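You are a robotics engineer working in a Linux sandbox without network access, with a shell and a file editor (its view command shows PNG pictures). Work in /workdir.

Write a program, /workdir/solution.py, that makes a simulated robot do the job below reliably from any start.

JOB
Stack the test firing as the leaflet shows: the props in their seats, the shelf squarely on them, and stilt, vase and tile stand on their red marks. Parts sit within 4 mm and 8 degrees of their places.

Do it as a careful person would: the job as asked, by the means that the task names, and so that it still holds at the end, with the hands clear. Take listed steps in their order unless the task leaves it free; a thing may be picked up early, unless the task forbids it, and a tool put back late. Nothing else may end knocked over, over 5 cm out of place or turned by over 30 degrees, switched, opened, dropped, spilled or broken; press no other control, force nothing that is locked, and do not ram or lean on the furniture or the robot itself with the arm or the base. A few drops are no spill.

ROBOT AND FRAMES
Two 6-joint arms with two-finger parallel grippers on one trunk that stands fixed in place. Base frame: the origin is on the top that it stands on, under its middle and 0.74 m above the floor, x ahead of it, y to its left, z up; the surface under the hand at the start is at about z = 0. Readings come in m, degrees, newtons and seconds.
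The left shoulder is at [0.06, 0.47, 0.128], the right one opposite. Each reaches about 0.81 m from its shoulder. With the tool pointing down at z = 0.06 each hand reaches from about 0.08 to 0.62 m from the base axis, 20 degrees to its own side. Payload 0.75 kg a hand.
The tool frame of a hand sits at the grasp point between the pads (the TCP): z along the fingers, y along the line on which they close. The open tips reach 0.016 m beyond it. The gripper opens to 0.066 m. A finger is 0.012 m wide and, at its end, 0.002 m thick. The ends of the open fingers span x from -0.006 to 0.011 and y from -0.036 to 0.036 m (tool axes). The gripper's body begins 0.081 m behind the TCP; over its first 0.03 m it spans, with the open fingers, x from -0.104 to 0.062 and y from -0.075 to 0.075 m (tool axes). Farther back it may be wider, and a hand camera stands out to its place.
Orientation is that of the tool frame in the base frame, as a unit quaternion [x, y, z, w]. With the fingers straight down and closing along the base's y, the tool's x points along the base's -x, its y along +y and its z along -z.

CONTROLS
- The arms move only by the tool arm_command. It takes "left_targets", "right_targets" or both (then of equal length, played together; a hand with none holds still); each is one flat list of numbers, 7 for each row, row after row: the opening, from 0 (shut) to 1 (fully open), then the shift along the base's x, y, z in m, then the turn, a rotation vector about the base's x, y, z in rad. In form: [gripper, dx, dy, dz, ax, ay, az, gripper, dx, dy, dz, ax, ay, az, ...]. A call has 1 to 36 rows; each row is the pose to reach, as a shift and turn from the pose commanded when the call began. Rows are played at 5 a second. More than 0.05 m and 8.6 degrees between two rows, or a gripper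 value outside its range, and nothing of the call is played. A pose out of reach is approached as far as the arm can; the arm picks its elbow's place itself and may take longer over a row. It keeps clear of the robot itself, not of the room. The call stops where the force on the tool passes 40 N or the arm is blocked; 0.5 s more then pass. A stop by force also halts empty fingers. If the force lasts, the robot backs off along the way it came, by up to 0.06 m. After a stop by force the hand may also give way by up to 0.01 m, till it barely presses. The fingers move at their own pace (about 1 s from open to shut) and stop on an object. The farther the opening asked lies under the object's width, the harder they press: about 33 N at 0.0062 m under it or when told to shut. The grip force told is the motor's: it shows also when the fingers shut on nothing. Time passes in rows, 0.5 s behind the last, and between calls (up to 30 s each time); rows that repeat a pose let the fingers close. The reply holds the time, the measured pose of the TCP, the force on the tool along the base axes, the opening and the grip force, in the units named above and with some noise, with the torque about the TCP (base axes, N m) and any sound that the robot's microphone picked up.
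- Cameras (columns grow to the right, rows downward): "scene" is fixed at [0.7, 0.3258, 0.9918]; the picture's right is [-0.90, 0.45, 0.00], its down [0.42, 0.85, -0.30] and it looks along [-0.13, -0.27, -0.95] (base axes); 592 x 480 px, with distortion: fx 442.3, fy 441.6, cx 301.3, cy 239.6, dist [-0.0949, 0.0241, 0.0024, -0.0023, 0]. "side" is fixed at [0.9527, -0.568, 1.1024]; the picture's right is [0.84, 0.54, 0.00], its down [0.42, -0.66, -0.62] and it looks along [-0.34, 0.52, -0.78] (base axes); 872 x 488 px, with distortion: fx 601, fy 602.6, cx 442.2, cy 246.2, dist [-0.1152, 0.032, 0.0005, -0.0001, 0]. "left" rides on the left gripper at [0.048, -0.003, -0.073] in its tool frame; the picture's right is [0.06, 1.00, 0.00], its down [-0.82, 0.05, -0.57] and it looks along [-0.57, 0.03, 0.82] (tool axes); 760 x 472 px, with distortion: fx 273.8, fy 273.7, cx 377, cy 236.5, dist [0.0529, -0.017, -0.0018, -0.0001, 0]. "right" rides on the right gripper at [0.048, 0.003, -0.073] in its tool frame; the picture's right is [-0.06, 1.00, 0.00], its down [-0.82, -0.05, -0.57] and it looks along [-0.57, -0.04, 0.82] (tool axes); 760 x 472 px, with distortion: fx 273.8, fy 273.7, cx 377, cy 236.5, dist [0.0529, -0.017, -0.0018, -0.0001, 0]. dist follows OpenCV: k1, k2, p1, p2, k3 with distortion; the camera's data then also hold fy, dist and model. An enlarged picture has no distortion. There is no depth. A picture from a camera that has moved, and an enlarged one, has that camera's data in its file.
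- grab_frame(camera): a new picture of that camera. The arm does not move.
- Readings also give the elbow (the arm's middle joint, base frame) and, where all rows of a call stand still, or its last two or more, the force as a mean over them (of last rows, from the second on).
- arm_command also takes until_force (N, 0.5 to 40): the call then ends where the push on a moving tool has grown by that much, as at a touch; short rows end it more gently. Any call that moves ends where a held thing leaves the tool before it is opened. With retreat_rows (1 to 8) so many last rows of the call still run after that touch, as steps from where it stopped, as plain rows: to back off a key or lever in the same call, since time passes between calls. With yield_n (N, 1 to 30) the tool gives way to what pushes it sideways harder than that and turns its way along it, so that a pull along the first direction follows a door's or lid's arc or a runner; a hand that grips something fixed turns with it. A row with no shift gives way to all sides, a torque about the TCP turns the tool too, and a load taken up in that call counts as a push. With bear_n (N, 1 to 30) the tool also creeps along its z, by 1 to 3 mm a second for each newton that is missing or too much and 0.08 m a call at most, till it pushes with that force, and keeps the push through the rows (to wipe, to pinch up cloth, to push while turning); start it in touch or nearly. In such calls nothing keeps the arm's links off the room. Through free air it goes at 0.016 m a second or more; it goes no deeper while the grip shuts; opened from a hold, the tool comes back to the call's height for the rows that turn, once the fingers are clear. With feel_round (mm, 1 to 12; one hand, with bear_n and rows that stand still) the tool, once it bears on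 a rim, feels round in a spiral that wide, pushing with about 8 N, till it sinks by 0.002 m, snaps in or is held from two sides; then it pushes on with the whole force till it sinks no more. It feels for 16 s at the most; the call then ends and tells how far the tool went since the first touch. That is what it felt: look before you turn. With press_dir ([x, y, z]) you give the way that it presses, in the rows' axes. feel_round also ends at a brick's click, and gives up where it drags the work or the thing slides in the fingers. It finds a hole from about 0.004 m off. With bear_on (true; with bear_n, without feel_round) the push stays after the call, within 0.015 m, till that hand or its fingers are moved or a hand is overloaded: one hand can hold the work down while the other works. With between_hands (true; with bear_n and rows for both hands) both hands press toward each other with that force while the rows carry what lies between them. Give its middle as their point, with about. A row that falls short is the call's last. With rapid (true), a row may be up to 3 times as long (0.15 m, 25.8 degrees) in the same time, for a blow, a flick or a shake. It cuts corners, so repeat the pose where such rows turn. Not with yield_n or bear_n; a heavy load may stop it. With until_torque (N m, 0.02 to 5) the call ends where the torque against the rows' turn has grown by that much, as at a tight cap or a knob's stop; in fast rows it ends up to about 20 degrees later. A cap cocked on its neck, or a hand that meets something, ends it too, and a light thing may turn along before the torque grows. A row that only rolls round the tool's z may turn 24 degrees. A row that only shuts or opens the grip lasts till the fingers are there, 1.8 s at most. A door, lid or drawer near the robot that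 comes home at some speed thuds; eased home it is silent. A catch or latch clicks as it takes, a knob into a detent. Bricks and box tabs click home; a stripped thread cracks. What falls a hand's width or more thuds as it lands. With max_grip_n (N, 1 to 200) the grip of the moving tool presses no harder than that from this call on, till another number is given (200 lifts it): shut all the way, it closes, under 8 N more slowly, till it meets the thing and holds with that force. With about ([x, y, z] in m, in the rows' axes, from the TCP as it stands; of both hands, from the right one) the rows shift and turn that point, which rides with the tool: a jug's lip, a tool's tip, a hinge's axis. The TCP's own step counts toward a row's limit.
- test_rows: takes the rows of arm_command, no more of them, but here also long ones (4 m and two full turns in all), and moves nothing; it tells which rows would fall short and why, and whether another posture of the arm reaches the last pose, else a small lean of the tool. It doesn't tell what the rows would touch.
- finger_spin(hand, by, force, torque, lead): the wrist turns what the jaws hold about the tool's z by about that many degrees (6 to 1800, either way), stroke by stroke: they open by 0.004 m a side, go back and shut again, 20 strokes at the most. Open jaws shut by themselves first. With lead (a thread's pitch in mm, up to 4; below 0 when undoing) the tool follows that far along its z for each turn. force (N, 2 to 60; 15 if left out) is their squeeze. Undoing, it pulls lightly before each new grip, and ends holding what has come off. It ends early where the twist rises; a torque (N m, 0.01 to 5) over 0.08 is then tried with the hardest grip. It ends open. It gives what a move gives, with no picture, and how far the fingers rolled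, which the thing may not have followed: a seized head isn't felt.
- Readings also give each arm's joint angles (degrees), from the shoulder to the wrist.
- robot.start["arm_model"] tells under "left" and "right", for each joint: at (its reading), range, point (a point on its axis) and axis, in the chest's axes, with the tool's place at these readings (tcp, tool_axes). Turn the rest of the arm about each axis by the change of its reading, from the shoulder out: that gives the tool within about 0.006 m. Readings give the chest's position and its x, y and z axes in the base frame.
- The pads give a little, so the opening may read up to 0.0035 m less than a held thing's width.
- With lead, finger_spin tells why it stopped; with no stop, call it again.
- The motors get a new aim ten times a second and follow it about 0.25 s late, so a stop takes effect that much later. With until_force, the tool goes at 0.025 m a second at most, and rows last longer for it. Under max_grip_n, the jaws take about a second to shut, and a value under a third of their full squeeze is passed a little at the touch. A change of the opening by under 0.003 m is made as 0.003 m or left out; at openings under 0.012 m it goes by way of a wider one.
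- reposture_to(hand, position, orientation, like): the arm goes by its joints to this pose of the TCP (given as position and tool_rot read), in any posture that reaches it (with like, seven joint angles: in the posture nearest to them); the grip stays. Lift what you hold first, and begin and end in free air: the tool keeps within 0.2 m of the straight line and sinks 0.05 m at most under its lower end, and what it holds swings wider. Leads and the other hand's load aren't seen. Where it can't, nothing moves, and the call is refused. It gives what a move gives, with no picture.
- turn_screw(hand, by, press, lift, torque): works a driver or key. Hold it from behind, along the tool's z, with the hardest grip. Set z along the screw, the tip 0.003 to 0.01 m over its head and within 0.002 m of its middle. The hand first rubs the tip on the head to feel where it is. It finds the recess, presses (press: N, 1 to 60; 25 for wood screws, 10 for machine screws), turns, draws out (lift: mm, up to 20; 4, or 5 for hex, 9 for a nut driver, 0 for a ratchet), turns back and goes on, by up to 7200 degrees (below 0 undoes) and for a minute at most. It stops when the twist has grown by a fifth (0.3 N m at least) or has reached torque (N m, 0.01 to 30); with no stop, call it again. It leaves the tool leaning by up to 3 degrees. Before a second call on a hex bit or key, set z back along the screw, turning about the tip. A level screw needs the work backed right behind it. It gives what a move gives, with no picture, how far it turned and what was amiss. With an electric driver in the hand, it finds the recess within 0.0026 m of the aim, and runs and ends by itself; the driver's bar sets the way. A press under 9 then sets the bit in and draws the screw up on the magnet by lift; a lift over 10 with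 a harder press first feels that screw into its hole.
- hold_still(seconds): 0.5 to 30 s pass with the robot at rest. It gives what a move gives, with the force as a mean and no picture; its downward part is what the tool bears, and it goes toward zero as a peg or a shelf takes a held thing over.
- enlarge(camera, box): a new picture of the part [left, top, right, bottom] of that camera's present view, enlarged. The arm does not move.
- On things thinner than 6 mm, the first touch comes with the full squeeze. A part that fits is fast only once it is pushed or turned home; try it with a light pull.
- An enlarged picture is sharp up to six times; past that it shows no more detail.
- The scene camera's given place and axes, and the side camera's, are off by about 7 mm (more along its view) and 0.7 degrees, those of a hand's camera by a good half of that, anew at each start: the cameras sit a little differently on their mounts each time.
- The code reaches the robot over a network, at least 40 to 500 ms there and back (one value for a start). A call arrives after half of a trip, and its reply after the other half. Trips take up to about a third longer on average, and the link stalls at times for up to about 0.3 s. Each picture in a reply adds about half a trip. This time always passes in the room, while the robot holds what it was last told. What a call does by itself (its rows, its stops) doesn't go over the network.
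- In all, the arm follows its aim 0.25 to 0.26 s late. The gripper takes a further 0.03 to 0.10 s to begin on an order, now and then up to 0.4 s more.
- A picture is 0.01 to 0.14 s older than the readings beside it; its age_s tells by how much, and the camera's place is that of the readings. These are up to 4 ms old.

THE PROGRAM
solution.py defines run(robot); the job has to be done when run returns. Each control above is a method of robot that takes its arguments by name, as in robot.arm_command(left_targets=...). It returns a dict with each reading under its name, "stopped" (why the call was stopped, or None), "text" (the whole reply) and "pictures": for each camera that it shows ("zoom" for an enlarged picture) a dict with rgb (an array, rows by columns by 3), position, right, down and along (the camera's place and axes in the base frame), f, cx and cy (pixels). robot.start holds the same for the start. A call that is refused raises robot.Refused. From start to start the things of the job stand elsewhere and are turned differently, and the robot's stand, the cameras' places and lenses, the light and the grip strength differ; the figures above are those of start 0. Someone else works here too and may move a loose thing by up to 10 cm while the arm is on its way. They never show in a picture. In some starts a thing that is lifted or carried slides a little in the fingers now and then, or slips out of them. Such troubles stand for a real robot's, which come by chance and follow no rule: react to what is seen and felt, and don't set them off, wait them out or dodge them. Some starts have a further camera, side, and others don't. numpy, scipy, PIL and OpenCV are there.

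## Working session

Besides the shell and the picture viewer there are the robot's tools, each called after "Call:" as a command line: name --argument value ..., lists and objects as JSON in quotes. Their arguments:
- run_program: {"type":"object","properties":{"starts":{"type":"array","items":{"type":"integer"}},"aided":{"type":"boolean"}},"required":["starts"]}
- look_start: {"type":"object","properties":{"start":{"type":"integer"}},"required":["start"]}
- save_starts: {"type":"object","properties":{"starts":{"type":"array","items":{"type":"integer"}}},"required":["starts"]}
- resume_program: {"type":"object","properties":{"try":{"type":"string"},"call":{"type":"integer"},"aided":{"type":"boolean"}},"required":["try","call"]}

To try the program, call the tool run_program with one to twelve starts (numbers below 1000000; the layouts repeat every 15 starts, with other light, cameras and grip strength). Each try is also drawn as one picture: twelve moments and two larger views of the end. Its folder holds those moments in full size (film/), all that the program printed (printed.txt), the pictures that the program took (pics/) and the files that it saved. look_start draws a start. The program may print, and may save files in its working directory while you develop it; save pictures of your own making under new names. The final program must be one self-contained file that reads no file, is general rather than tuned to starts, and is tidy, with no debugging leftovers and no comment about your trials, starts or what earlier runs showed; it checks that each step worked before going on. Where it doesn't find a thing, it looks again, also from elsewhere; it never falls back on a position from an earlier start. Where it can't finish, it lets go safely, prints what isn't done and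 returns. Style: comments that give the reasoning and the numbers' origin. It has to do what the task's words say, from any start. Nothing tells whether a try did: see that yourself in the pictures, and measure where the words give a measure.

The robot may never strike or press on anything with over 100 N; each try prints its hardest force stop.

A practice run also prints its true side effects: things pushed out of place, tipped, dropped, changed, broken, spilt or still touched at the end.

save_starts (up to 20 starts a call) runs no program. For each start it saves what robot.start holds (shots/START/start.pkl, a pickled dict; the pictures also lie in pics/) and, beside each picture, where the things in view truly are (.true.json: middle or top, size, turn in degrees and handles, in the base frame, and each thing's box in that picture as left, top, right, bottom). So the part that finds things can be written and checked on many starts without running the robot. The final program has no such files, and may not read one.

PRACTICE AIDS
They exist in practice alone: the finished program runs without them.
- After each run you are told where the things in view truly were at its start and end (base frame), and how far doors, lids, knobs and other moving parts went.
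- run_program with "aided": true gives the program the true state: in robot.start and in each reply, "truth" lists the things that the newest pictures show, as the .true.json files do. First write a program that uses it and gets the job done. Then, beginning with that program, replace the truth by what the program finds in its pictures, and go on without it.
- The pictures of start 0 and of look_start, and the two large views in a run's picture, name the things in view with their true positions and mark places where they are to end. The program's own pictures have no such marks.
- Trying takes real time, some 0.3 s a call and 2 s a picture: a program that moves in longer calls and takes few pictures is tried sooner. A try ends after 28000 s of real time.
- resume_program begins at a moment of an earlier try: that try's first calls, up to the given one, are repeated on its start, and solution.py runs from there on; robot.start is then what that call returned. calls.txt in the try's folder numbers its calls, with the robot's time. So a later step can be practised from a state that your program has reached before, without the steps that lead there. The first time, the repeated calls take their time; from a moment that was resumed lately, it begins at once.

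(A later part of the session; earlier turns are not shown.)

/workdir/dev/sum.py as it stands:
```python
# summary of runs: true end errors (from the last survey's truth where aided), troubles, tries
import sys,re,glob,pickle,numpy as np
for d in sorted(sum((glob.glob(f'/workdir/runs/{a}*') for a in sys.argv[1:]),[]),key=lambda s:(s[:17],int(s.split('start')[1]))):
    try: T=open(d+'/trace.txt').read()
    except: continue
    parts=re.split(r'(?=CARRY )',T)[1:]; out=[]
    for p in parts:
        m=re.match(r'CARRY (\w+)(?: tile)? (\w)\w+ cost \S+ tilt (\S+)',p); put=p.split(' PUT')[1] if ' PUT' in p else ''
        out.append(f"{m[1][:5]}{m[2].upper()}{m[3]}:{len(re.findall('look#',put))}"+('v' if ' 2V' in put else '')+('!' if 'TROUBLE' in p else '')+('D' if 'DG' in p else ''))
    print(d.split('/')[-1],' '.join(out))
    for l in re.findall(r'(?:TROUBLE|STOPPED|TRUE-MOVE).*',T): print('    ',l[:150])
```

Call:
run_program --starts '[40,59,53,46,49,51,45,47,52,54,56,58]' --aided true

```text
start 40: the program ran to its end; ended at 987 s after 511 calls; force stops 0; side effects: none; picture: runs/037_start40/film.png
truly, at the start (base frame, m): kiln prop middle [0.54, -0.305, 0.044], turned 90.0 degrees; kiln prop middle [0.528, -0.243, 0.044], turned 90.0 degrees; kiln prop middle [0.54, -0.181, 0.044], turned 90.0 degrees; crown stilt middle [0.54, 0.15, 0.019], turned 90.0 degrees; glazed tea bowl middle [0.54, 0.245, 0.03], turned 90.0 degrees; slotted kiln shelf middle [0.4, 0.225, 0.047], turned 90.0 degrees; glazed bud vase middle [0.385, -0.3, 0.047], turned 90.0 degrees; tile stand middle [0.457, -0.21, 0.021], turned 90.0 degrees; dipped test tile middle [0.37, -0.16, 0.042], turned 90.0 degrees; dipped test tile middle [0.37, -0.22,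 0.042], turned 90.0 degrees; test firing leaflet middle [0.186, 0.094, 0.133], turned 92.0 degrees; kiln floor slab middle [0.435, -0.01, 0.027], turned 90.0 degrees; kiln ware board middle [0.455, -0.01, 0.021], turned 90.0 degrees
truly, at the end (base frame, m): kiln prop middle [0.478, -0.073, 0.07], turned 160.0 degrees; kiln prop middle [0.388, -0.01, 0.07], turned 85.0 degrees; kiln prop middle [0.477, 0.052, 0.07], turned 7.0 degrees; crown stilt middle [0.454, -0.011, 0.049], turned 96.0 degrees; glazed tea bowl middle [0.454, -0.011, 0.074], turned 9.0 degrees; slotted kiln shelf middle [0.435, -0.011, 0.107], turned 90.0 degrees; glazed bud vase middle [0.398, -0.01, 0.147], turned -90.0 degrees; tile stand middle [0.475, -0.011, 0.121], turned 90.0 degrees; dipped test tile middle [0.475, -0.029, 0.142], turned 90.0 degrees; dipped test tile middle [0.476, 0.007, 0.142], turned 90.0 degrees
Looking again, since something held the left arm back.
Looking again, since the stand is not where it was.
looks 120 real 1205 cpu 214

start 59: the program ran to its end; ended at 1031 s after 433 calls; force stops 0; side effects: none; picture: runs/037_start59/film.png
truly, at the start (base frame, m): kiln prop middle [0.54, -0.205, 0.044], turned 90.0 degrees; kiln prop middle [0.528, -0.143, 0.044], turned 90.0 degrees; kiln prop middle [0.54, -0.081, 0.044], turned 90.0 degrees; crown stilt middle [0.54, 0.25, 0.019], turned 90.0 degrees; glazed tea bowl middle [0.54, 0.345, 0.03], turned 90.0 degrees; slotted kiln shelf middle [0.4, 0.325, 0.047], turned 90.0 degrees; glazed bud vase middle [0.385, -0.2, 0.047], turned 90.0 degrees; tile stand middle [0.457, -0.11, 0.021], turned 90.0 degrees; dipped test tile middle [0.37, -0.06, 0.042], turned 90.0 degrees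; dipped test tile middle [0.37, -0.12, 0.042], turned 90.0 degrees; test firing leaflet middle [0.193, 0.155, 0.133], turned 88.0 degrees; kiln floor slab middle [0.435, 0.09, 0.027], turned 90.0 degrees; kiln ware board middle [0.455, 0.09, 0.021], turned 90.0 degrees
truly, at the end (base frame, m): kiln prop middle [0.388, 0.09, 0.07], turned 109.0 degrees; kiln prop middle [0.477, 0.029, 0.07], turned 90.0 degrees; kiln prop middle [0.477, 0.152, 0.07], turned 50.0 degrees; crown stilt middle [0.454, 0.09, 0.049], turned -149.0 degrees; glazed tea bowl middle [0.453, 0.09, 0.074], turned 50.0 degrees; slotted kiln shelf middle [0.436, 0.089, 0.107], turned 90.0 degrees; glazed bud vase middle [0.399, 0.088, 0.147], turned 129.0 degrees; tile stand middle [0.477, 0.089, 0.121], turned 90.0 degrees; dipped test tile middle [0.477, 0.071, 0.142], turned 90.0 degrees; dipped test tile middle [0.477, 0.108, 0.142], turned 90.0 degrees; test firing leaflet middle [0.193, 0.155, 0.133], turned 88.0 degrees
looks 109 real 1106 cpu 172

start 53: the program ran to its end; ended at 774 s after 403 calls; force stops 0; side effects: none; picture: runs/037_start53/film.png
truly, at the start (base frame, m): kiln prop middle [0.54, -0.205, 0.044], turned 90.0 degrees; kiln prop middle [0.528, -0.143, 0.044], turned 90.0 degrees; kiln prop middle [0.54, -0.081, 0.044], turned 90.0 degrees; crown stilt middle [0.54, 0.25, 0.019], turned 90.0 degrees; glazed tea bowl middle [0.54, 0.345, 0.03], turned 90.0 degrees; slotted kiln shelf middle [0.4, 0.325, 0.047], turned 90.0 degrees; glazed bud vase middle [0.385, -0.2, 0.047], turned 90.0 degrees; tile stand middle [0.457, -0.11, 0.021], turned 90.0 degrees; dipped test tile middle [0.37, -0.06, 0.042], turned 90.0 degrees;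 dipped test tile middle [0.37, -0.12, 0.042], turned 90.0 degrees; test firing leaflet middle [0.164, 0.157, 0.133], turned 91.0 degrees; kiln floor slab middle [0.435, 0.09, 0.027], turned 90.0 degrees; kiln ware board middle [0.455, 0.09, 0.021], turned 90.0 degrees
truly, at the end (base frame, m): kiln prop middle [0.477, 0.029, 0.07], turned -156.0 degrees; kiln prop middle [0.388, 0.091, 0.07], turned 169.0 degrees; kiln prop middle [0.478, 0.152, 0.07], turned 92.0 degrees; crown stilt middle [0.453, 0.09, 0.049], turned 89.0 degrees; glazed tea bowl middle [0.452, 0.09, 0.074], turned -149.0 degrees; slotted kiln shelf middle [0.435, 0.091, 0.107], turned 90.0 degrees; glazed bud vase middle [0.399, 0.092, 0.147], turned 43.0 degrees; tile stand middle [0.476, 0.091, 0.121], turned 88.0 degrees; dipped test tile middle [0.475, 0.073, 0.142], turned 88.0 degrees; dipped test tile middle [0.476, 0.11, 0.142], turned 88.0 degrees; test firing leaflet middle [0.164, 0.157, 0.133], turned 91.0 degrees
looks 103 real 1001 cpu 152

start 46: the program ran to its end; ended at 925 s after 397 calls; force stops 0; side effects: none; picture: runs/037_start46/film.png
truly, at the start (base frame, m): kiln prop middle [0.54, -0.205, 0.044], turned 90.0 degrees; kiln prop middle [0.528, -0.143, 0.044], turned 90.0 degrees; kiln prop middle [0.54, -0.081, 0.044], turned 90.0 degrees; crown stilt middle [0.54, 0.25, 0.019], turned 90.0 degrees; glazed tea bowl middle [0.54, 0.345, 0.03], turned 90.0 degrees; slotted kiln shelf middle [0.4, 0.325, 0.047], turned 90.0 degrees; glazed bud vase middle [0.385, -0.2, 0.047], turned 90.0 degrees; tile stand middle [0.457, -0.11, 0.021], turned 90.0 degrees; dipped test tile middle [0.37, -0.06, 0.042], turned 90.0 degrees;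 dipped test tile middle [0.37, -0.12, 0.042], turned 90.0 degrees; test firing leaflet middle [0.19, 0.134, 0.133], turned 88.0 degrees; kiln floor slab middle [0.435, 0.09, 0.027], turned 90.0 degrees; kiln ware board middle [0.455, 0.09, 0.021], turned 90.0 degrees
truly, at the end (base frame, m): kiln prop middle [0.478, 0.028, 0.07], turned 158.0 degrees; kiln prop middle [0.389, 0.091, 0.07], turned 170.0 degrees; kiln prop middle [0.478, 0.152, 0.07], turned 70.0 degrees; crown stilt middle [0.454, 0.09, 0.049], turned -31.0 degrees; glazed tea bowl middle [0.453, 0.089, 0.074], turned -91.0 degrees; slotted kiln shelf middle [0.436, 0.09, 0.107], turned 90.0 degrees; glazed bud vase middle [0.399, 0.091, 0.147], turned -30.0 degrees; tile stand middle [0.476, 0.091, 0.121], turned 90.0 degrees; dipped test tile middle [0.476, 0.074, 0.142], turned 90.0 degrees; dipped test tile middle [0.476, 0.109, 0.142], turned 90.0 degrees
looks 98 real 1006 cpu 143

start 49: the program ran to its end; ended at 859 s after 418 calls; force stops 0; side effects: none; picture: runs/037_start49/film.png
truly, at the start (base frame, m): kiln prop middle [0.54, -0.205, 0.044], turned 90.0 degrees; kiln prop middle [0.528, -0.143, 0.044], turned 90.0 degrees; kiln prop middle [0.54, -0.081, 0.044], turned 90.0 degrees; crown stilt middle [0.54, 0.25, 0.019], turned 90.0 degrees; glazed tea bowl middle [0.54, 0.345, 0.03], turned 90.0 degrees; slotted kiln shelf middle [0.4, 0.325, 0.047], turned 90.0 degrees; glazed bud vase middle [0.385, -0.2, 0.047], turned 90.0 degrees; tile stand middle [0.457, -0.11, 0.021], turned 90.0 degrees; dipped test tile middle [0.37, -0.06, 0.042], turned 90.0 degrees; dipped test tile middle [0.37, -0.12, 0.042], turned 90.0 degrees; test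 firing leaflet middle [0.181, 0.018, 0.133], turned 94.0 degrees; kiln floor slab middle [0.435, 0.09, 0.027], turned 90.0 degrees; kiln ware board middle [0.455, 0.09, 0.021], turned 90.0 degrees
truly, at the end (base frame, m): kiln prop middle [0.477, 0.028, 0.07], turned 142.0 degrees; kiln prop middle [0.388, 0.09, 0.07], turned -170.0 degrees; kiln prop middle [0.477, 0.152, 0.07], turned 60.0 degrees; crown stilt middle [0.454, 0.089, 0.049], turned -151.0 degrees; glazed tea bowl middle [0.454, 0.09, 0.074], turned 60.0 degrees; slotted kiln shelf middle [0.436, 0.091, 0.107], turned 90.0 degrees; glazed bud vase middle [0.399, 0.092, 0.147], turned 13.0 degrees; tile stand middle [0.475, 0.091, 0.121], turned 91.0 degrees; dipped test tile middle [0.475, 0.074, 0.142], turned 92.0 degrees; dipped test tile middle [0.475, 0.11, 0.142], turned 91.0 degrees
Looking again, since the vase is not where it was.
looks 99 real 942 cpu 129

start 51: the program ran to its end; ended at 1028 s after 561 calls; force stops 0; side effects: none; picture: runs/037_start51/film.png
truly, at the start (base frame, m): kiln prop middle [0.54, -0.205, 0.044], turned 90.0 degrees; kiln prop middle [0.528, -0.143, 0.044], turned 90.0 degrees; kiln prop middle [0.54, -0.081, 0.044], turned 90.0 degrees; crown stilt middle [0.54, 0.25, 0.019], turned 90.0 degrees; glazed tea bowl middle [0.54, 0.345, 0.03], turned 90.0 degrees; slotted kiln shelf middle [0.4, 0.325, 0.047], turned 90.0 degrees; glazed bud vase middle [0.385, -0.2, 0.047], turned 90.0 degrees; tile stand middle [0.457, -0.11, 0.021], turned 90.0 degrees; dipped test tile middle [0.37, -0.06, 0.042], turned 90.0 degrees; dipped test tile middle [0.37, -0.12, 0.042], turned 90.0 degrees; test firing leaflet middle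 [0.174, 0.041, 0.133], turned 85.0 degrees; kiln floor slab middle [0.435, 0.09, 0.027], turned 90.0 degrees; kiln ware board middle [0.455, 0.09, 0.021], turned 90.0 degrees
truly, at the end (base frame, m): kiln prop middle [0.389, 0.091, 0.07], turned 89.0 degrees; kiln prop middle [0.477, 0.029, 0.07], turned 157.0 degrees; kiln prop middle [0.478, 0.152, 0.07], turned 129.0 degrees; crown stilt middle [0.454, 0.09, 0.049], turned -29.0 degrees; glazed tea bowl middle [0.454, 0.091, 0.074], turned -40.0 degrees; slotted kiln shelf middle [0.436, 0.091, 0.107], turned 90.0 degrees; glazed bud vase middle [0.399, 0.091, 0.147], turned -19.0 degrees; tile stand middle [0.476, 0.09, 0.121], turned 89.0 degrees; dipped test tile middle [0.476, 0.072, 0.142], turned 89.0 degrees; dipped test tile middle [0.477, 0.108, 0.142], turned 90.0 degrees
Looking again, since the prop does not go to its place.
Looking again, since the green tile is farther off than the left arm reckoned.
looks 135 real 1165 cpu 176

start 45: the program ran to its end; ended at 975 s after 407 calls; force stops 0; side effects: none; picture: runs/037_start45/film.png
truly, at the start (base frame, m): kiln prop middle [0.54, -0.205, 0.044], turned 90.0 degrees; kiln prop middle [0.528, -0.143, 0.044], turned 90.0 degrees; kiln prop middle [0.54, -0.081, 0.044], turned 90.0 degrees; crown stilt middle [0.54, 0.25, 0.019], turned 90.0 degrees; glazed tea bowl middle [0.54, 0.345, 0.03], turned 90.0 degrees; slotted kiln shelf middle [0.4, 0.325, 0.047], turned 90.0 degrees; glazed bud vase middle [0.385, -0.2, 0.047], turned 90.0 degrees; tile stand middle [0.457, -0.11, 0.021], turned 90.0 degrees; dipped test tile middle [0.37, -0.06, 0.042], turned 90.0 degrees; dipped test tile middle [0.37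, -0.12, 0.042], turned 90.0 degrees; test firing leaflet middle [0.181, 0.025, 0.133], turned 89.0 degrees; kiln floor slab middle [0.435, 0.09, 0.027], turned 90.0 degrees; kiln ware board middle [0.455, 0.09, 0.021], turned 90.0 degrees
truly, at the end (base frame, m): kiln prop middle [0.388, 0.09, 0.07], turned 110.0 degrees; kiln prop middle [0.478, 0.029, 0.07], turned 82.0 degrees; kiln prop middle [0.478, 0.152, 0.07], turned 60.0 degrees; crown stilt middle [0.453, 0.091, 0.049], turned -149.0 degrees; glazed tea bowl middle [0.454, 0.091, 0.074], turned 40.0 degrees; slotted kiln shelf middle [0.436, 0.091, 0.107], turned 90.0 degrees; glazed bud vase middle [0.399, 0.091, 0.147], turned 60.0 degrees; tile stand middle [0.477, 0.091, 0.121], turned 89.0 degrees; dipped test tile middle [0.477, 0.072, 0.142], turned 90.0 degrees; dipped test tile middle [0.477, 0.109, 0.142], turned 89.0 degrees
looks 104 real 1061 cpu 162

start 47: the program ran to its end; ended at 791 s after 393 calls; force stops 0; side effects: none; picture: runs/037_start47/film.png
truly, at the start (base frame, m): kiln prop middle [0.54, -0.205, 0.044], turned 90.0 degrees; kiln prop middle [0.528, -0.143, 0.044], turned 90.0 degrees; kiln prop middle [0.54, -0.081, 0.044], turned 90.0 degrees; crown stilt middle [0.54, 0.25, 0.019], turned 90.0 degrees; glazed tea bowl middle [0.54, 0.345, 0.03], turned 90.0 degrees; slotted kiln shelf middle [0.4, 0.325, 0.047], turned 90.0 degrees; glazed bud vase middle [0.385, -0.2, 0.047], turned 90.0 degrees; tile stand middle [0.457, -0.11, 0.021], turned 90.0 degrees; dipped test tile middle [0.37, -0.06, 0.042], turned 90.0 degrees; dipped test tile middle [0.37, -0.12, 0.042], turned 90.0 degrees; test firing leaflet middle [0.167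, 0.078, 0.133], turned 93.0 degrees; kiln floor slab middle [0.435, 0.09, 0.027], turned 90.0 degrees; kiln ware board middle [0.455, 0.09, 0.021], turned 90.0 degrees
truly, at the end (base frame, m): kiln prop middle [0.477, 0.028, 0.07], turned 140.0 degrees; kiln prop middle [0.388, 0.09, 0.07], turned 150.0 degrees; kiln prop middle [0.477, 0.152, 0.07], turned 91.0 degrees; crown stilt middle [0.452, 0.09, 0.049], turned 91.0 degrees; glazed tea bowl middle [0.453, 0.09, 0.074], turned -110.0 degrees; slotted kiln shelf middle [0.434, 0.09, 0.107], turned 90.0 degrees; glazed bud vase middle [0.397, 0.091, 0.147], turned 1.0 degrees; tile stand middle [0.474, 0.091, 0.121], turned 89.0 degrees; dipped test tile middle [0.473, 0.072, 0.142], turned 90.0 degrees; dipped test tile middle [0.474, 0.109, 0.142], turned 89.0 degrees
looks 97 real 907 cpu 128

start 52: the program ran to its end; ended at 820 s after 399 calls; force stops 0; side effects: none; picture: runs/037_start52/film.png
truly, at the start (base frame, m): kiln prop middle [0.54, -0.205, 0.044], turned 90.0 degrees; kiln prop middle [0.528, -0.143, 0.044], turned 90.0 degrees; kiln prop middle [0.54, -0.081, 0.044], turned 90.0 degrees; crown stilt middle [0.54, 0.25, 0.019], turned 90.0 degrees; glazed tea bowl middle [0.54, 0.345, 0.03], turned 90.0 degrees; slotted kiln shelf middle [0.4, 0.325, 0.047], turned 90.0 degrees; glazed bud vase middle [0.385, -0.2, 0.047], turned 90.0 degrees; tile stand middle [0.457, -0.11, 0.021], turned 90.0 degrees; dipped test tile middle [0.37, -0.06, 0.042], turned 90.0 degrees; dipped test tile middle [0.37, -0.12, 0.042], turned 90.0 degrees; test firing leaflet middle [0.188, 0.105, 0.133], turned 90.0 degrees; kiln floor slab middle [0.435, 0.09, 0.027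], turned 90.0 degrees; kiln ware board middle [0.455, 0.09, 0.021], turned 90.0 degrees
truly, at the end (base frame, m): kiln prop middle [0.478, 0.029, 0.07], turned 89.0 degrees; kiln prop middle [0.389, 0.091, 0.07], turned 81.0 degrees; kiln prop middle [0.477, 0.152, 0.07], turned 60.0 degrees; crown stilt middle [0.453, 0.09, 0.049], turned -150.0 degrees; glazed tea bowl middle [0.454, 0.091, 0.074], turned -159.0 degrees; slotted kiln shelf middle [0.436, 0.09, 0.107], turned 90.0 degrees; glazed bud vase middle [0.399, 0.091, 0.147], turned 50.0 degrees; tile stand middle [0.476, 0.091, 0.121], turned 89.0 degrees; dipped test tile middle [0.475, 0.073, 0.142], turned 90.0 degrees; dipped test tile middle [0.476, 0.109, 0.142], turned 88.0 degrees
looks 98 real 930 cpu 131

start 54: the program ran to its end; ended at 876 s after 411 calls; force stops 0; side effects: none; picture: runs/037_start54/film.png
truly, at the start (base frame, m): kiln prop middle [0.54, -0.205, 0.044], turned 90.0 degrees; kiln prop middle [0.528, -0.143, 0.044], turned 90.0 degrees; kiln prop middle [0.54, -0.081, 0.044], turned 90.0 degrees; crown stilt middle [0.54, 0.25, 0.019], turned 90.0 degrees; glazed tea bowl middle [0.54, 0.345, 0.03], turned 90.0 degrees; slotted kiln shelf middle [0.4, 0.325, 0.047], turned 90.0 degrees; glazed bud vase middle [0.385, -0.2, 0.047], turned 90.0 degrees; tile stand middle [0.457, -0.11, 0.021], turned 90.0 degrees; dipped test tile middle [0.37, -0.06, 0.042], turned 90.0 degrees; dipped test tile middle [0.37, -0.12, 0.042], turned 90.0 degrees; test firing leaflet middle [0.178, 0.063, 0.133], turned 86.0 degrees; kiln floor slab middle [0.435, 0.09, 0.027], turned 90.0 degrees; kiln ware board middle [0.455, 0.09, 0.021], turned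 90.0 degrees
truly, at the end (base frame, m): kiln prop middle [0.388, 0.09, 0.07], turned 150.0 degrees; kiln prop middle [0.478, 0.028, 0.07], turned 140.0 degrees; kiln prop middle [0.478, 0.152, 0.07], turned 41.0 degrees; crown stilt middle [0.454, 0.09, 0.049], turned -29.0 degrees; glazed tea bowl middle [0.455, 0.089, 0.074], turned 131.0 degrees; slotted kiln shelf middle [0.437, 0.09, 0.107], turned 90.0 degrees; glazed bud vase middle [0.4, 0.091, 0.147], turned 120.0 degrees; tile stand middle [0.478, 0.091, 0.121], turned 90.0 degrees; dipped test tile middle [0.478, 0.072, 0.142], turned 90.0 degrees; dipped test tile middle [0.478, 0.109, 0.142], turned 90.0 degrees
looks 103 real 1083 cpu 184

start 56: the program ran to its end; ended at 906 s after 419 calls; force stops 0; side effects: none; picture: runs/037_start56/film.png
truly, at the start (base frame, m): kiln prop middle [0.54, -0.205, 0.044], turned 90.0 degrees; kiln prop middle [0.528, -0.143, 0.044], turned 90.0 degrees; kiln prop middle [0.54, -0.081, 0.044], turned 90.0 degrees; crown stilt middle [0.54, 0.25, 0.019], turned 90.0 degrees; glazed tea bowl middle [0.54, 0.345, 0.03], turned 90.0 degrees; slotted kiln shelf middle [0.4, 0.325, 0.047], turned 90.0 degrees; glazed bud vase middle [0.385, -0.2, 0.047], turned 90.0 degrees; tile stand middle [0.457, -0.11, 0.021], turned 90.0 degrees; dipped test tile middle [0.37, -0.06, 0.042], turned 90.0 degrees; dipped test tile middle [0.37, -0.12, 0.042], turned 90.0 degrees; test firing leaflet middle [0.18, 0.077, 0.133], turned 93.0 degrees; kiln floor slab middle [0.435, 0.09, 0.027], turned 90.0 degrees; kiln ware board middle [0.455, 0.09, 0.021], turned 90.0 degrees
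truly, at the end (base frame, m): kiln prop middle [0.389, 0.09, 0.07], turned 99.0 degrees; kiln prop middle [0.477, 0.029, 0.07], turned 89.0 degrees; kiln prop middle [0.477, 0.152, 0.07], turned 59.0 degrees; crown stilt middle [0.453, 0.09, 0.049], turned -151.0 degrees; glazed tea bowl middle [0.453, 0.09, 0.074], turned 11.0 degrees; slotted kiln shelf middle [0.436, 0.09, 0.107], turned 90.0 degrees; glazed bud vase middle [0.399, 0.09, 0.147], turned 130.0 degrees; tile stand middle [0.475, 0.089, 0.121], turned 90.0 degrees; dipped test tile middle [0.475, 0.071, 0.142], turned 90.0 degrees; dipped test tile middle [0.475, 0.107, 0.142], turned 89.0 degrees
looks 100 real 1116 cpu 194

start 58: the program ran to its end; ended at 912 s after 438 calls; force stops 0; side effects: none; picture: runs/037_start58/film.png
truly, at the start (base frame, m): kiln prop middle [0.54, -0.205, 0.044], turned 90.0 degrees; kiln prop middle [0.528, -0.143, 0.044], turned 90.0 degrees; kiln prop middle [0.54, -0.081, 0.044], turned 90.0 degrees; crown stilt middle [0.54, 0.25, 0.019], turned 90.0 degrees; glazed tea bowl middle [0.54, 0.345, 0.03], turned 90.0 degrees; slotted kiln shelf middle [0.4, 0.325, 0.047], turned 90.0 degrees; glazed bud vase middle [0.385, -0.2, 0.047], turned 90.0 degrees; tile stand middle [0.457, -0.11, 0.021], turned 90.0 degrees; dipped test tile middle [0.37, -0.06, 0.042], turned 90.0 degrees; dipped test tile middle [0.37, -0.12, 0.042], turned 90.0 degrees; test firing leaflet middle [0.172, 0.124, 0.133], turned 94.0 degrees; kiln floor slab middle [0.435, 0.09, 0.027], turned 90.0 degrees; kiln ware board middle [0.455, 0.09, 0.021], turned 90.0 degrees
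truly, at the end (base frame, m): kiln prop middle [0.388, 0.09, 0.07], turned 150.0 degrees; kiln prop middle [0.477, 0.028, 0.07], turned 151.0 degrees; kiln prop middle [0.478, 0.152, 0.07], turned -49.0 degrees; crown stilt middle [0.454, 0.089, 0.049], turned -32.0 degrees; glazed tea bowl middle [0.455, 0.089, 0.074], turned -160.0 degrees; slotted kiln shelf middle [0.436, 0.09, 0.107], turned 90.0 degrees; glazed bud vase middle [0.4, 0.09, 0.147], turned 120.0 degrees; tile stand middle [0.478, 0.09, 0.121], turned 90.0 degrees; dipped test tile middle [0.478, 0.072, 0.142], turned 90.0 degrees; dipped test tile middle [0.478, 0.107, 0.142], turned 91.0 degrees
looks 110 real 1171 cpu 221
```

```bash
cd /workdir; python3 dev/sum.py 037 2>&1 | cut -c1-260 | head -70
```

```text
037_start40 stiltL20:4v bowlL-20:6v propR-10:5vD propL20:1! propL-20:6v propR-10:5v propR-10:5 shelfL30:4v vaseR-20:4v standR-30:0! standR-30:6v greenR40:5vD blueR-30:8v
     TRUE-MOVE test firing leaflet [0.19 0.09 0.13] yaw 92.0 tilt 0 t 36
     TROUBLE something held the left arm back
     TROUBLE something held the left arm back
     TROUBLE something held the left arm back
     TRUE-MOVE kiln prop [ 0.37 -0.04  0.07] yaw 77.0 tilt 0 t 403
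     TRUE-MOVE tile stand [ 0.48 -0.26  0.02] yaw 89.0 tilt 0 t 762
     TROUBLE the stand is not where it was
037_start45 stiltL0:5v bowlL0:6v propL50:5v propR30:6v propR30:5vD shelfL10:6v vaseR40:6v standR50:8v greenL30:6v blueR60:8v
     TRUE-MOVE glazed tea bowl [0.45 0.09 0.07] yaw 40.0 tilt 0 t 504
     TRUE-MOVE tile stand [0.48 0.09 0.12] yaw 90.0 tilt 0 t 849
037_start46 stiltL-10:4v bowlL-10:4v propR20:4v propL-10:5v propR30:6v propR30:5v shelfL10:4v vaseR40:4v standR50:6v greenR70:5v blueR60:5v
037_start47 stiltL0:4v bowlL0:4vD propR20:4v propL0:5v propR30:6v propR30:5v shelfL0:4vD vaseR40:5v standR50:5vD greenL30:5v blueR60:5v
037_start49 stiltL0:4 bowlL10:6v propR20:5v propL10:5 propR-30:5v propR30:5v shelfL10:4v vaseR40:0! vaseR30:4v standR50:4v greenL30:6v blueR60:5v
     TRUE-MOVE glazed bud vase [ 0.44 -0.18  0.05] yaw 92.0 tilt 0 t 575
     TROUBLE the vase is not where it was
037_start51 stiltL0:4v bowlL-10:6v propR20:4v propL10:5 propR-30:28v!D propR30:6v propR30:5v shelfL10:4v vaseR40:4v standR50:4v greenL30:0! greenL30:6v blueR50:5v
     TROUBLE the prop does not go to its place
     TROUBLE the green tile is farther off than the left arm reckoned
     TRUE-MOVE test firing leaflet [0.17 0.04 0.13] yaw 86.0 tilt 0 t 931
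037_start52 stiltL0:4v bowlL0:4v propR-20:4v propL10:5 propR30:5v propR30:7vD shelfL0:4v vaseR40:4v standR50:4v greenR70:6v blueR60:5v
037_start53 stiltL0:4 bowlL-10:5 propR-20:4v propL-10:6 propR30:5v propR-30:5v shelfL10:5v vaseR40:7v standR50:6vD greenR60:5v blueR60:5v
037_start54 stiltL0:4 bowlL10:4v propR-20:6v propL-10:5 propR30:5v propR30:6v shelfL10:4v vaseR40:6v standR50:4v greenL30:6 blueR60:8v
     TRUE-MOVE kiln prop [0.38 0.01 0.07] yaw 71.0 tilt 1 t 314
     TRUE-MOVE test firing leaflet [0.17 0.06 0.13] yaw 87.0 tilt 0 t 737
037_start56 stiltL0:4v bowlL0:4v propR20:6 propL0:5 propR30:5v propR30:5 shelfL0:5v vaseR40:5v standR50:6v greenL30:5 blueR60:5v
     TRUE-MOVE tile stand [0.48 0.09 0.12] yaw 90.0 tilt 0 t 822
037_start58 stiltL0:5 bowlL-10:5 propR-20:9v propL0:6 propR30:6v propR30:5vD shelfL10:4v vaseR40:4 standR50:4v greenL40:8 blueR60:8v
     TRUE-MOVE tile stand [0.48 0.09 0.12] yaw 91.0 tilt 0 t 794
     TRUE-MOVE tile stand [0.48 0.09 0.12] yaw 90.0 tilt 0 t 807
037_start59 stiltL-20:6v bowlL-20:8v propR20:8 propL20:5 propR30:5v propR30:5v shelfL-10:4v vaseR40:4v standR50:4v greenR70:6v blueR60:8v
```

```bash
cd /workdir; grep -n -B8 -A8 "held the left" runs/037_start40/trace.txt | cut -c1-200 | head -50; echo; cat dev/trace.py | head -90
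```

```text
106-  look#33 t302 l sh 0.91 corr [-0.24 -0.06 -0.07  0.05 -0.01 -0.01] cpu 0.8 | prop 125 0.73 e [-0.4 -0.3 -0. ] 0.0 tl 0   
107-  slide [ 5.3 -2.9 -9.3] miss [-0.5  0.9  0.1  0.2  0.1  0. ] Fz -0.7
108-  fingers 0 -> 24.4 moved [ 0.5  -0.7  -0.5  -0.14 -0.08 -0.01] F [-4.7  7.9 -0.6]
109-  look#34 t306 l sh 0.85 corr [ 0.11 -0.02  0.02  0.02 -0.03 -0.05] cpu 0.7 | prop 107 0.52 e [-1.2 -0.2 -0. ] 0.0 tl 0   
110-  slide [ 0.  0. 22.] miss [ 0.   0.3 -3.1  0.  -0.   0.1] Fz -3.5
111- PUT call 148
112-  travel left [46.76 35.94 60.19 -5.66 64.77 19.65] miss [ 0.61  0.03 -0.65  0.16  0.16  0.  ] w 23.5 F [ 2.6 -2.4  1. ]
113-  look#35 t314 l sh 0.79 1V corr [-0.29  0.55  0.34 -0.04  0.14  0.06] cpu 2.2 | prop 103 0.26 e [-0.7 -0.2 16.8] -0.0 tl 1 off [ 0.1  0.9 21.8  0.1  0.3  0.1]  LOW prop:103:0.26
114:TROUBLE something held the left arm back
115-  slide [ 0.  0. 22.] miss [ 0.4 -0.9  0.7 -0.4 -0.2 -0.1] Fz -3.1
116- PUT call 154
117-  travel left [ 61.5   40.83  50.86 -10.31  71.33  34.55] miss [ 0.06 -0.34  2.14 -0.12 -0.08 -0.03] w 23.5 F [0.2 0.5 2.2]
118-  look#36 t328 l sh 0.85 1V corr [-0.11 -0.57 -0.4  -0.1  -0.12  0.01] cpu 2.3 | prop 104 0.36 e [ 2.  -1.3 15.7] -0.0 tl 6 off [ 0.3 -1.2 23.7 -0.2 -0.2 -0. ]  LOW prop:104:0.36
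119-  slide [ -0.    1.  -16.7] miss [ 1.5 -2.   9.5 -0.5 -0.5 -0.1] Fz 11.1
120-  look#37 t332 l sh 0.84 1V corr [-0.23 -0.19 -0.05 -0.01 -0.03 -0.02] cpu 2.4 | prop 106 0.34 e [ 1.8 -1.2 15.5] -0.0 tl 5 off [ 1.3 -2.2 16.5 -0.5 -0.5 -0.1]  LOW prop:106:0.34
121-  slide [-0.8  1.7 -1.5] miss [ 1.3 -1.6  1.7 -0.2 -0.4  0.1] Fz 2.1
122-  slide [-0.9  1.4 -9.7] miss [ 1.3 -1.6  9.6 -0.8 -0.6 -0.1] Fz 7.7
123-  look#38 t338 l sh 0.82 1V corr [-0.04 -0.17 -0.16 -0.02  0.01 -0.03] cpu 2.3 | prop 106 0.32 e [ 1.8 -0.5 15.4] 0.0 tl 5 off [ 1.3 -1.7 16.4 -0.8 -0.6 -0.1]  LOW prop:106:0.32
124-  slide [-0.7  1.  -1.4] miss [ 0.6 -0.7  1.5 -0.4 -0.2  0.1] Fz 0.6
125-  slide [-0.4  0.3 -9.5] miss [ 0.7 -1.1  9.3 -0.6 -0.3  0.1] Fz 8.9
126-  look#39 t344 l sh 0.82 1V corr [ 0.03  0.17  0.14  0.07 -0.1  -0.05] cpu 2.4 | prop 106 0.30 e [ 1.5 -0.8 15.5] -0.0 tl 5 off [ 0.9 -0.9 16.5 -0.5 -0.4  0. ]  LOW prop:106:0.30
127:TROUBLE something held the left arm back
128-  slide [ 0.  0. 22.] miss [-0.   0.6 -1.5  0.2  0.1  0.4] Fz -4.2
129- PUT call 171
130-  travel left [ 61.39  40.83  50.73 -10.07  71.59  34.47] miss [-0.98  0.12 -2.79  0.3   0.04 -0.05] w 23.5 F [ 3.5 -6.   1.3]
131-  look#40 t355 l sh 0.81 1V corr [-0.14 -0.03 -0.08 -0.04  0.07  0.01] cpu 2.3 | prop 106 0.33 e [ 1.7 -2.  15.1] -0.0 tl 7 off [-1.2  0.4 19.1  0.3  0.1 -0. ]  LOW prop:106:0.33
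132-  slide [  1.1  -0.1 -12.1] miss [ 0.8 -1.7  9.3 -0.4 -0.4 -0.3] Fz 12.8
133-  look#41 t359 l sh 0.80 1V corr [-0.2  -0.    0.22 -0.04  0.01  0.05] cpu 2.3 | prop 106 0.28 e [ 2.2 -1.7 15.5] 0.0 tl 7 off [ 0.5 -1.8 16.5 -0.5 -0.4 -0.2]  LOW prop:106:0.28
134-  slide [-0.1  1.3 -1.5] miss [ 0.9 -2.6  1.9 -0.6 -0.4 -0.3] Fz 2.4
135-  slide [-0.5  2.  -9.9] miss [ 1.2 -3.   9.7 -1.1 -0.6 -0.2] Fz 13.6
--
141-  slide [-0.9  2.2 -9.6] miss [ 1.2 -2.8  9.5 -1.2 -0.5  0.1] Fz 9.5
142-  look#44 t377 l sh 0.82 1V corr [-0.19  0.14 -0.02  0.09 -0.02 -0.03] cpu 2.2 | prop 106 0.27 e [ 1.6 -1.2 15.4] 0.0 tl 7 off [ 1.  -2.6 16.4 -1.1 -0.5  0. ]  LOW prop:106:0.27
143-  slide [-0.5  1.6 -1.4] miss [ 0.4 -1.5  1.5 -0.5 -0.2  0.1] Fz 3.4
144-  slide [-0.3  1.1 -9.5] miss [ 0.5 -1.7  9.3 -0.8 -0.5 -0.1] Fz 15.7
145-  look#45 t383 l sh 0.80 1V corr [-0.04 -0.05  0.06 -0.01 -0.03  0.05] cpu 2.2 | prop 106 0.30 e [ 2.1 -1.6 15.4] 0.0 tl 7 off [ 0.5 -1.8 16.4 -0.8 -0.5 -0.1]  LOW prop:106:0.30
146-  slide [-0.   1.  -1.4] miss [ 0.5 -1.9  1.6 -0.2 -0.   0. ] Fz 4.6
147-  slide [-0.5  1.7 -9.6] miss [ 0.5 -1.5  9.5 -1.  -0.6 -0.4] Fz 8.8
148-  look#46 t389 l sh 0.80 1V corr [-0.18  0.03 -0.09  0.04 -0.02 -0.04] cpu 2.4 | prop 106 0.30 e [ 1.9 -1.2 15.4] 0.0 tl 7 off [ 0.3 -1.5 16.4 -1.  -0.6 -0.4]  LOW prop:106:0.30
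149:TROUBLE something held the left arm back
150-  press 0.0 Fz 10.6
151-  press -0.1 Fz 10.5
152-  press -0.1 Fz 13.6
153-  press 0.0 Fz 15.9
154-  TRUE-MOVE kiln prop [ 0.37 -0.04  0.07] yaw 77.0 tilt 0 t 403
155-  fingers 43 -> 42.7 moved [-0.1 -0.1  0.3  0.   0.   0. ] F [ 1.2 -0.6 -0.5]
156-  slide [-11.2   7.3  32.3] miss [ -1.1   2.6 -13.7   1.4   1.2   0.1] Fz 1.1
157-  travel left [-17.74 -18.34 107.16   0.    91.18 -17.74] miss [-3.4  -3.1  -1.1  -0.34  0.23 -0.11] w 42.7 F [4.8 0.5 1.9]

# development only: tracing
import traceback,zlib,sys
AIDED=[0]; LOG=[]; OUT=open('trace.txt','w')
def say(*a): print(*a,file=OUT,flush=True)
def _pack(p): return {**p,'rgb':cv2.imencode('.jpg',p['rgb'][...,::-1],[1,93])[1]}
class Spy:
    def __init__(s,r): s.r=r; s.start=r.start; s.Refused=r.Refused; s.last=r.start; s.n=0; s.t=0; s.truth=None; s.pics={}
    def watch(s):
        old=s.__dict__.setdefault('old',{})
        for n in {t['name'] for t in s.truth}:
            now=[t for t in s.truth if t['name']==n]; seen=old.setdefault(n,[])
            for t in now:
                c=np.array(t['centre'])
                if not seen or min(norm(c-x) for x in seen)>0.003:
                    if s.t>20 and not (FOCUS[0] and FOCUS[0].rides and NAMES[n]==FOCUS[0].name.split()[-1]): say(f"  TRUE-MOVE {n} {c} yaw {t['yaw']} tilt {t['tilt']} t {s.t:.0f}")
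                    seen.append(c)
    def __getattr__(s,k):
        f=getattr(s.r,k)
        def g(**kw):
            s.last=f(**kw); s.n+=1; s.t=s.last.get('time',s.t)
            s.pics.update(s.last.get('pictures') or {})
            if 'left_wrist_force' in s.last: s.read=s.last
            if s.last.get('truth'): s.truth=truth_list(s.last); s.watch()
            if s.last.get('stopped'): say('STOPPED',s.last['text'][:300])
            return s.last
        return g
def true_of(h,thing):
    spy=h.robot; s=[t for t in truth_list(spy.start) if t['name']=='kiln floor slab'][0]
    T=pose((*s['centre'][:2],0.012))@inv(h.bench.named('slab')[0].T)@thing.T; m=apply(T,thing.shape.middle)
    ts=[t for t in spy.truth or [] if NAMES[t['name']]==thing.name.split()[-1]]
    if not ts: return ''
    t=min(ts,key=lambda t:norm(t['centre']-m))
    return f"e {((m-t['centre'])/MM).round(1)} {wrap(yaw_of(T)-(t['yaw']-90)*DEG,thing.shape.period or 1e-9)/DEG:.1f} tl {t.get('tilt')}"
GOAL=[None]
def extra(h):
    if not (h.held and GOAL[0]): return ''
    b=[t for t in h.bench.named('shelf','stand','stilt') if not t.rides and norm(t.p-GOAL[0]()[:3,3])<0.06]
    return f"off {(step_between(GOAL[0](),h.held.T)/U).round(1)}"+(f" B {true_of(h,max(b,key=lambda t:t.p[2]))}" if b else '')
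_look=Hand.look
def look(h,*a,**k):
    st=dict(n=h.robot.n+1,hand=h.name,error=h.error.copy(),cov=h.error_cov.copy(),q=h.q.copy(),width=h.width,mount=h.mount,sought=h.bench.things.index(a[0]) if a else None,grasp=h.grasp,gs=h.grip_share,gripped=h.gripped,things=[(t.name,t.T.copy(),t.doubt,t.rides) for t in h.bench.things])
    before=h.tool; g0=h.grasp; t0=time.process_time(); fit=None
    try:
        fit=_look(h,*a,**k); return fit
    finally:
        st['pic']=_pack(h.robot.pics[h.name]); st['above']=_pack(h.robot.pics['zoom']) if k.get('from_above') else None; st['scam']=h.bench.camera; st['truth']=h.robot.truth; LOG.append(st)
        f=h.held or FOCUS[0]
        say(f"  look#{len(LOG)-1} t{h.robot.t:.0f} {h.name[0]} sh {fit.share if fit else 0:.2f}{' 2V %d %.2f'%fit.match(h.held,1) if fit and len(fit.views)>1 else ' 1V' if k.get('from_above') else ''} corr {step_between(before,h.tool)/U} cpu {time.process_time()-t0:.1f}",
            f"| {f.name} {f.points} {f.share:.2f} {true_of(h,f) if AIDED[0] else ''}" if f else '', extra(h) if AIDED[0] else '', f"DG {(step_between(g0,h.grasp)/U).round(1)}" if h.held and size_of(step_between(g0,h.grasp))>1.2*MM else '',
            'LOW '+' '.join(f'{t.name}:{t.points}:{t.share:.2f}' for t in low) if (low:=[t for t in h.bench.watched if t.points>=20 and t.share<0.45 and t.name!='leaflet' and not h.bench.covered(t)]) else '')
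Hand.look=look; FOCUS=[None]
def traced(cls,name,text):
    f=getattr(cls,name)
    def g(s,*a,**k):
        pre=text(s,*a,**k)
        if isinstance(pre,str): say(pre)
        r=f(s,*a,**k)
        if callable(pre): say(pre())
        return r
    setattr(cls,name,g)
def force(h): return np.array(h.robot.read[h.name+'_wrist_force'])
traced(Hand,'slide',lambda h,T,*a,**k:(lambda d=step_between(h.tool,T)/U,g=h.grasp if h.held else pose():f"  slide {d[:3].round(1)} miss {(step_between(T@g,h.tool@g)/U).round(1)} Fz {force(h)[2]}"))
traced(Hand,'travel',lambda h,q,*a,**k:(lambda:f"  travel {h.name} {q/DEG} miss {step_between(h.forward(q),h.told)/U} w {h.width/MM:.1f} F {force(h)}"))
traced(Hand,'set_fingers',lambda h,w:(lambda T=h.told:f"  fingers {w/MM:.0f} -> {h.width/MM:.1f} moved {step_between(T,h.told)/U} F {force(h)}"))
def _c(c,*a,**k):
    GOAL[0]=None; trip=c.trip; thing=FOCUS[0]=trip.thing; r=c.hand.robot
    return f"CARRY {thing.name} {trip.hand.name} cost {trip.cost:.1f} tilt {np.degrees(np.arctan2(-trip.grip.T[2,0],-trip.grip.T[2,2])):.0f} w {trip.grip.width/MM:.0f} call {r.n} t {r.t:.0f}"
traced(Carry,'run',_c)
traced(Hand,'find_mount',lambda h:(lambda:f'  mount {h.name} {h.mount_share:.2f}'))
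traced(Arm,'press',lambda h,by:(lambda z=h.told[2,3]:f'  press {(h.told[2,3]-z)/MM:.1f} Fz {force(h)[2]}'))
traced(Carry,'put',lambda c,goal,*a,**k:GOAL.__setitem__(0,goal) or f' PUT call {c.hand.robot.n}')
SC=[]
def _s(b):
    rec=dict(things=[(t.name,t.T.copy()) for t in b.things],camera=b.camera); t0=time.process_time()
    def after():
        rec.update(pic=_pack(b.robot.pics['scene']),zooms=[_pack(dict(rgb=v.picture.rgb,f=v.picture.f[0],cx=v.picture.centre[0],cy=v.picture.centre[1])) for _,v in b.zooms[:8]],truth=b.robot.truth,after=[(t.name,t.T.copy()) for t in b.things]); SC.append(rec)
        S=inv(b.named('slab')[0].T); old=rec['things']
        ch=[t for t in b.watched if not any(n==t.name and norm(T[:3,3]-t.p)<0.003 for n,T in old)]
        near=[t for t in b.named(*PARTS) if norm(apply(S,t.p)[:2])<0.1]
        return f"SURVEY#{len(SC)-1} cpu {time.process_time()-t0:.0f} z{len(b.zooms)} missing {b.missing} new {[t.name for t in ch] if len(old)>1 else ''} "+' '.join(f"{t.name[:5]}{(apply(S,t.p)[:2]/MM).round(1)}" for t in near)
    return after
traced(Bench,'survey',_s)
_T=Trouble.__init__
def _t(s,*a): _T(s,*a); say('TROUBLE',*a)
Trouble.__init__=_t
_run=run
def run(robot):
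    AIDED[0]='truth' in robot.start; spy=Spy(robot); t0=time.time()
    try: _run(spy)
    except Exception: traceback.print_exc(limit=-4,file=sys.stdout)
```

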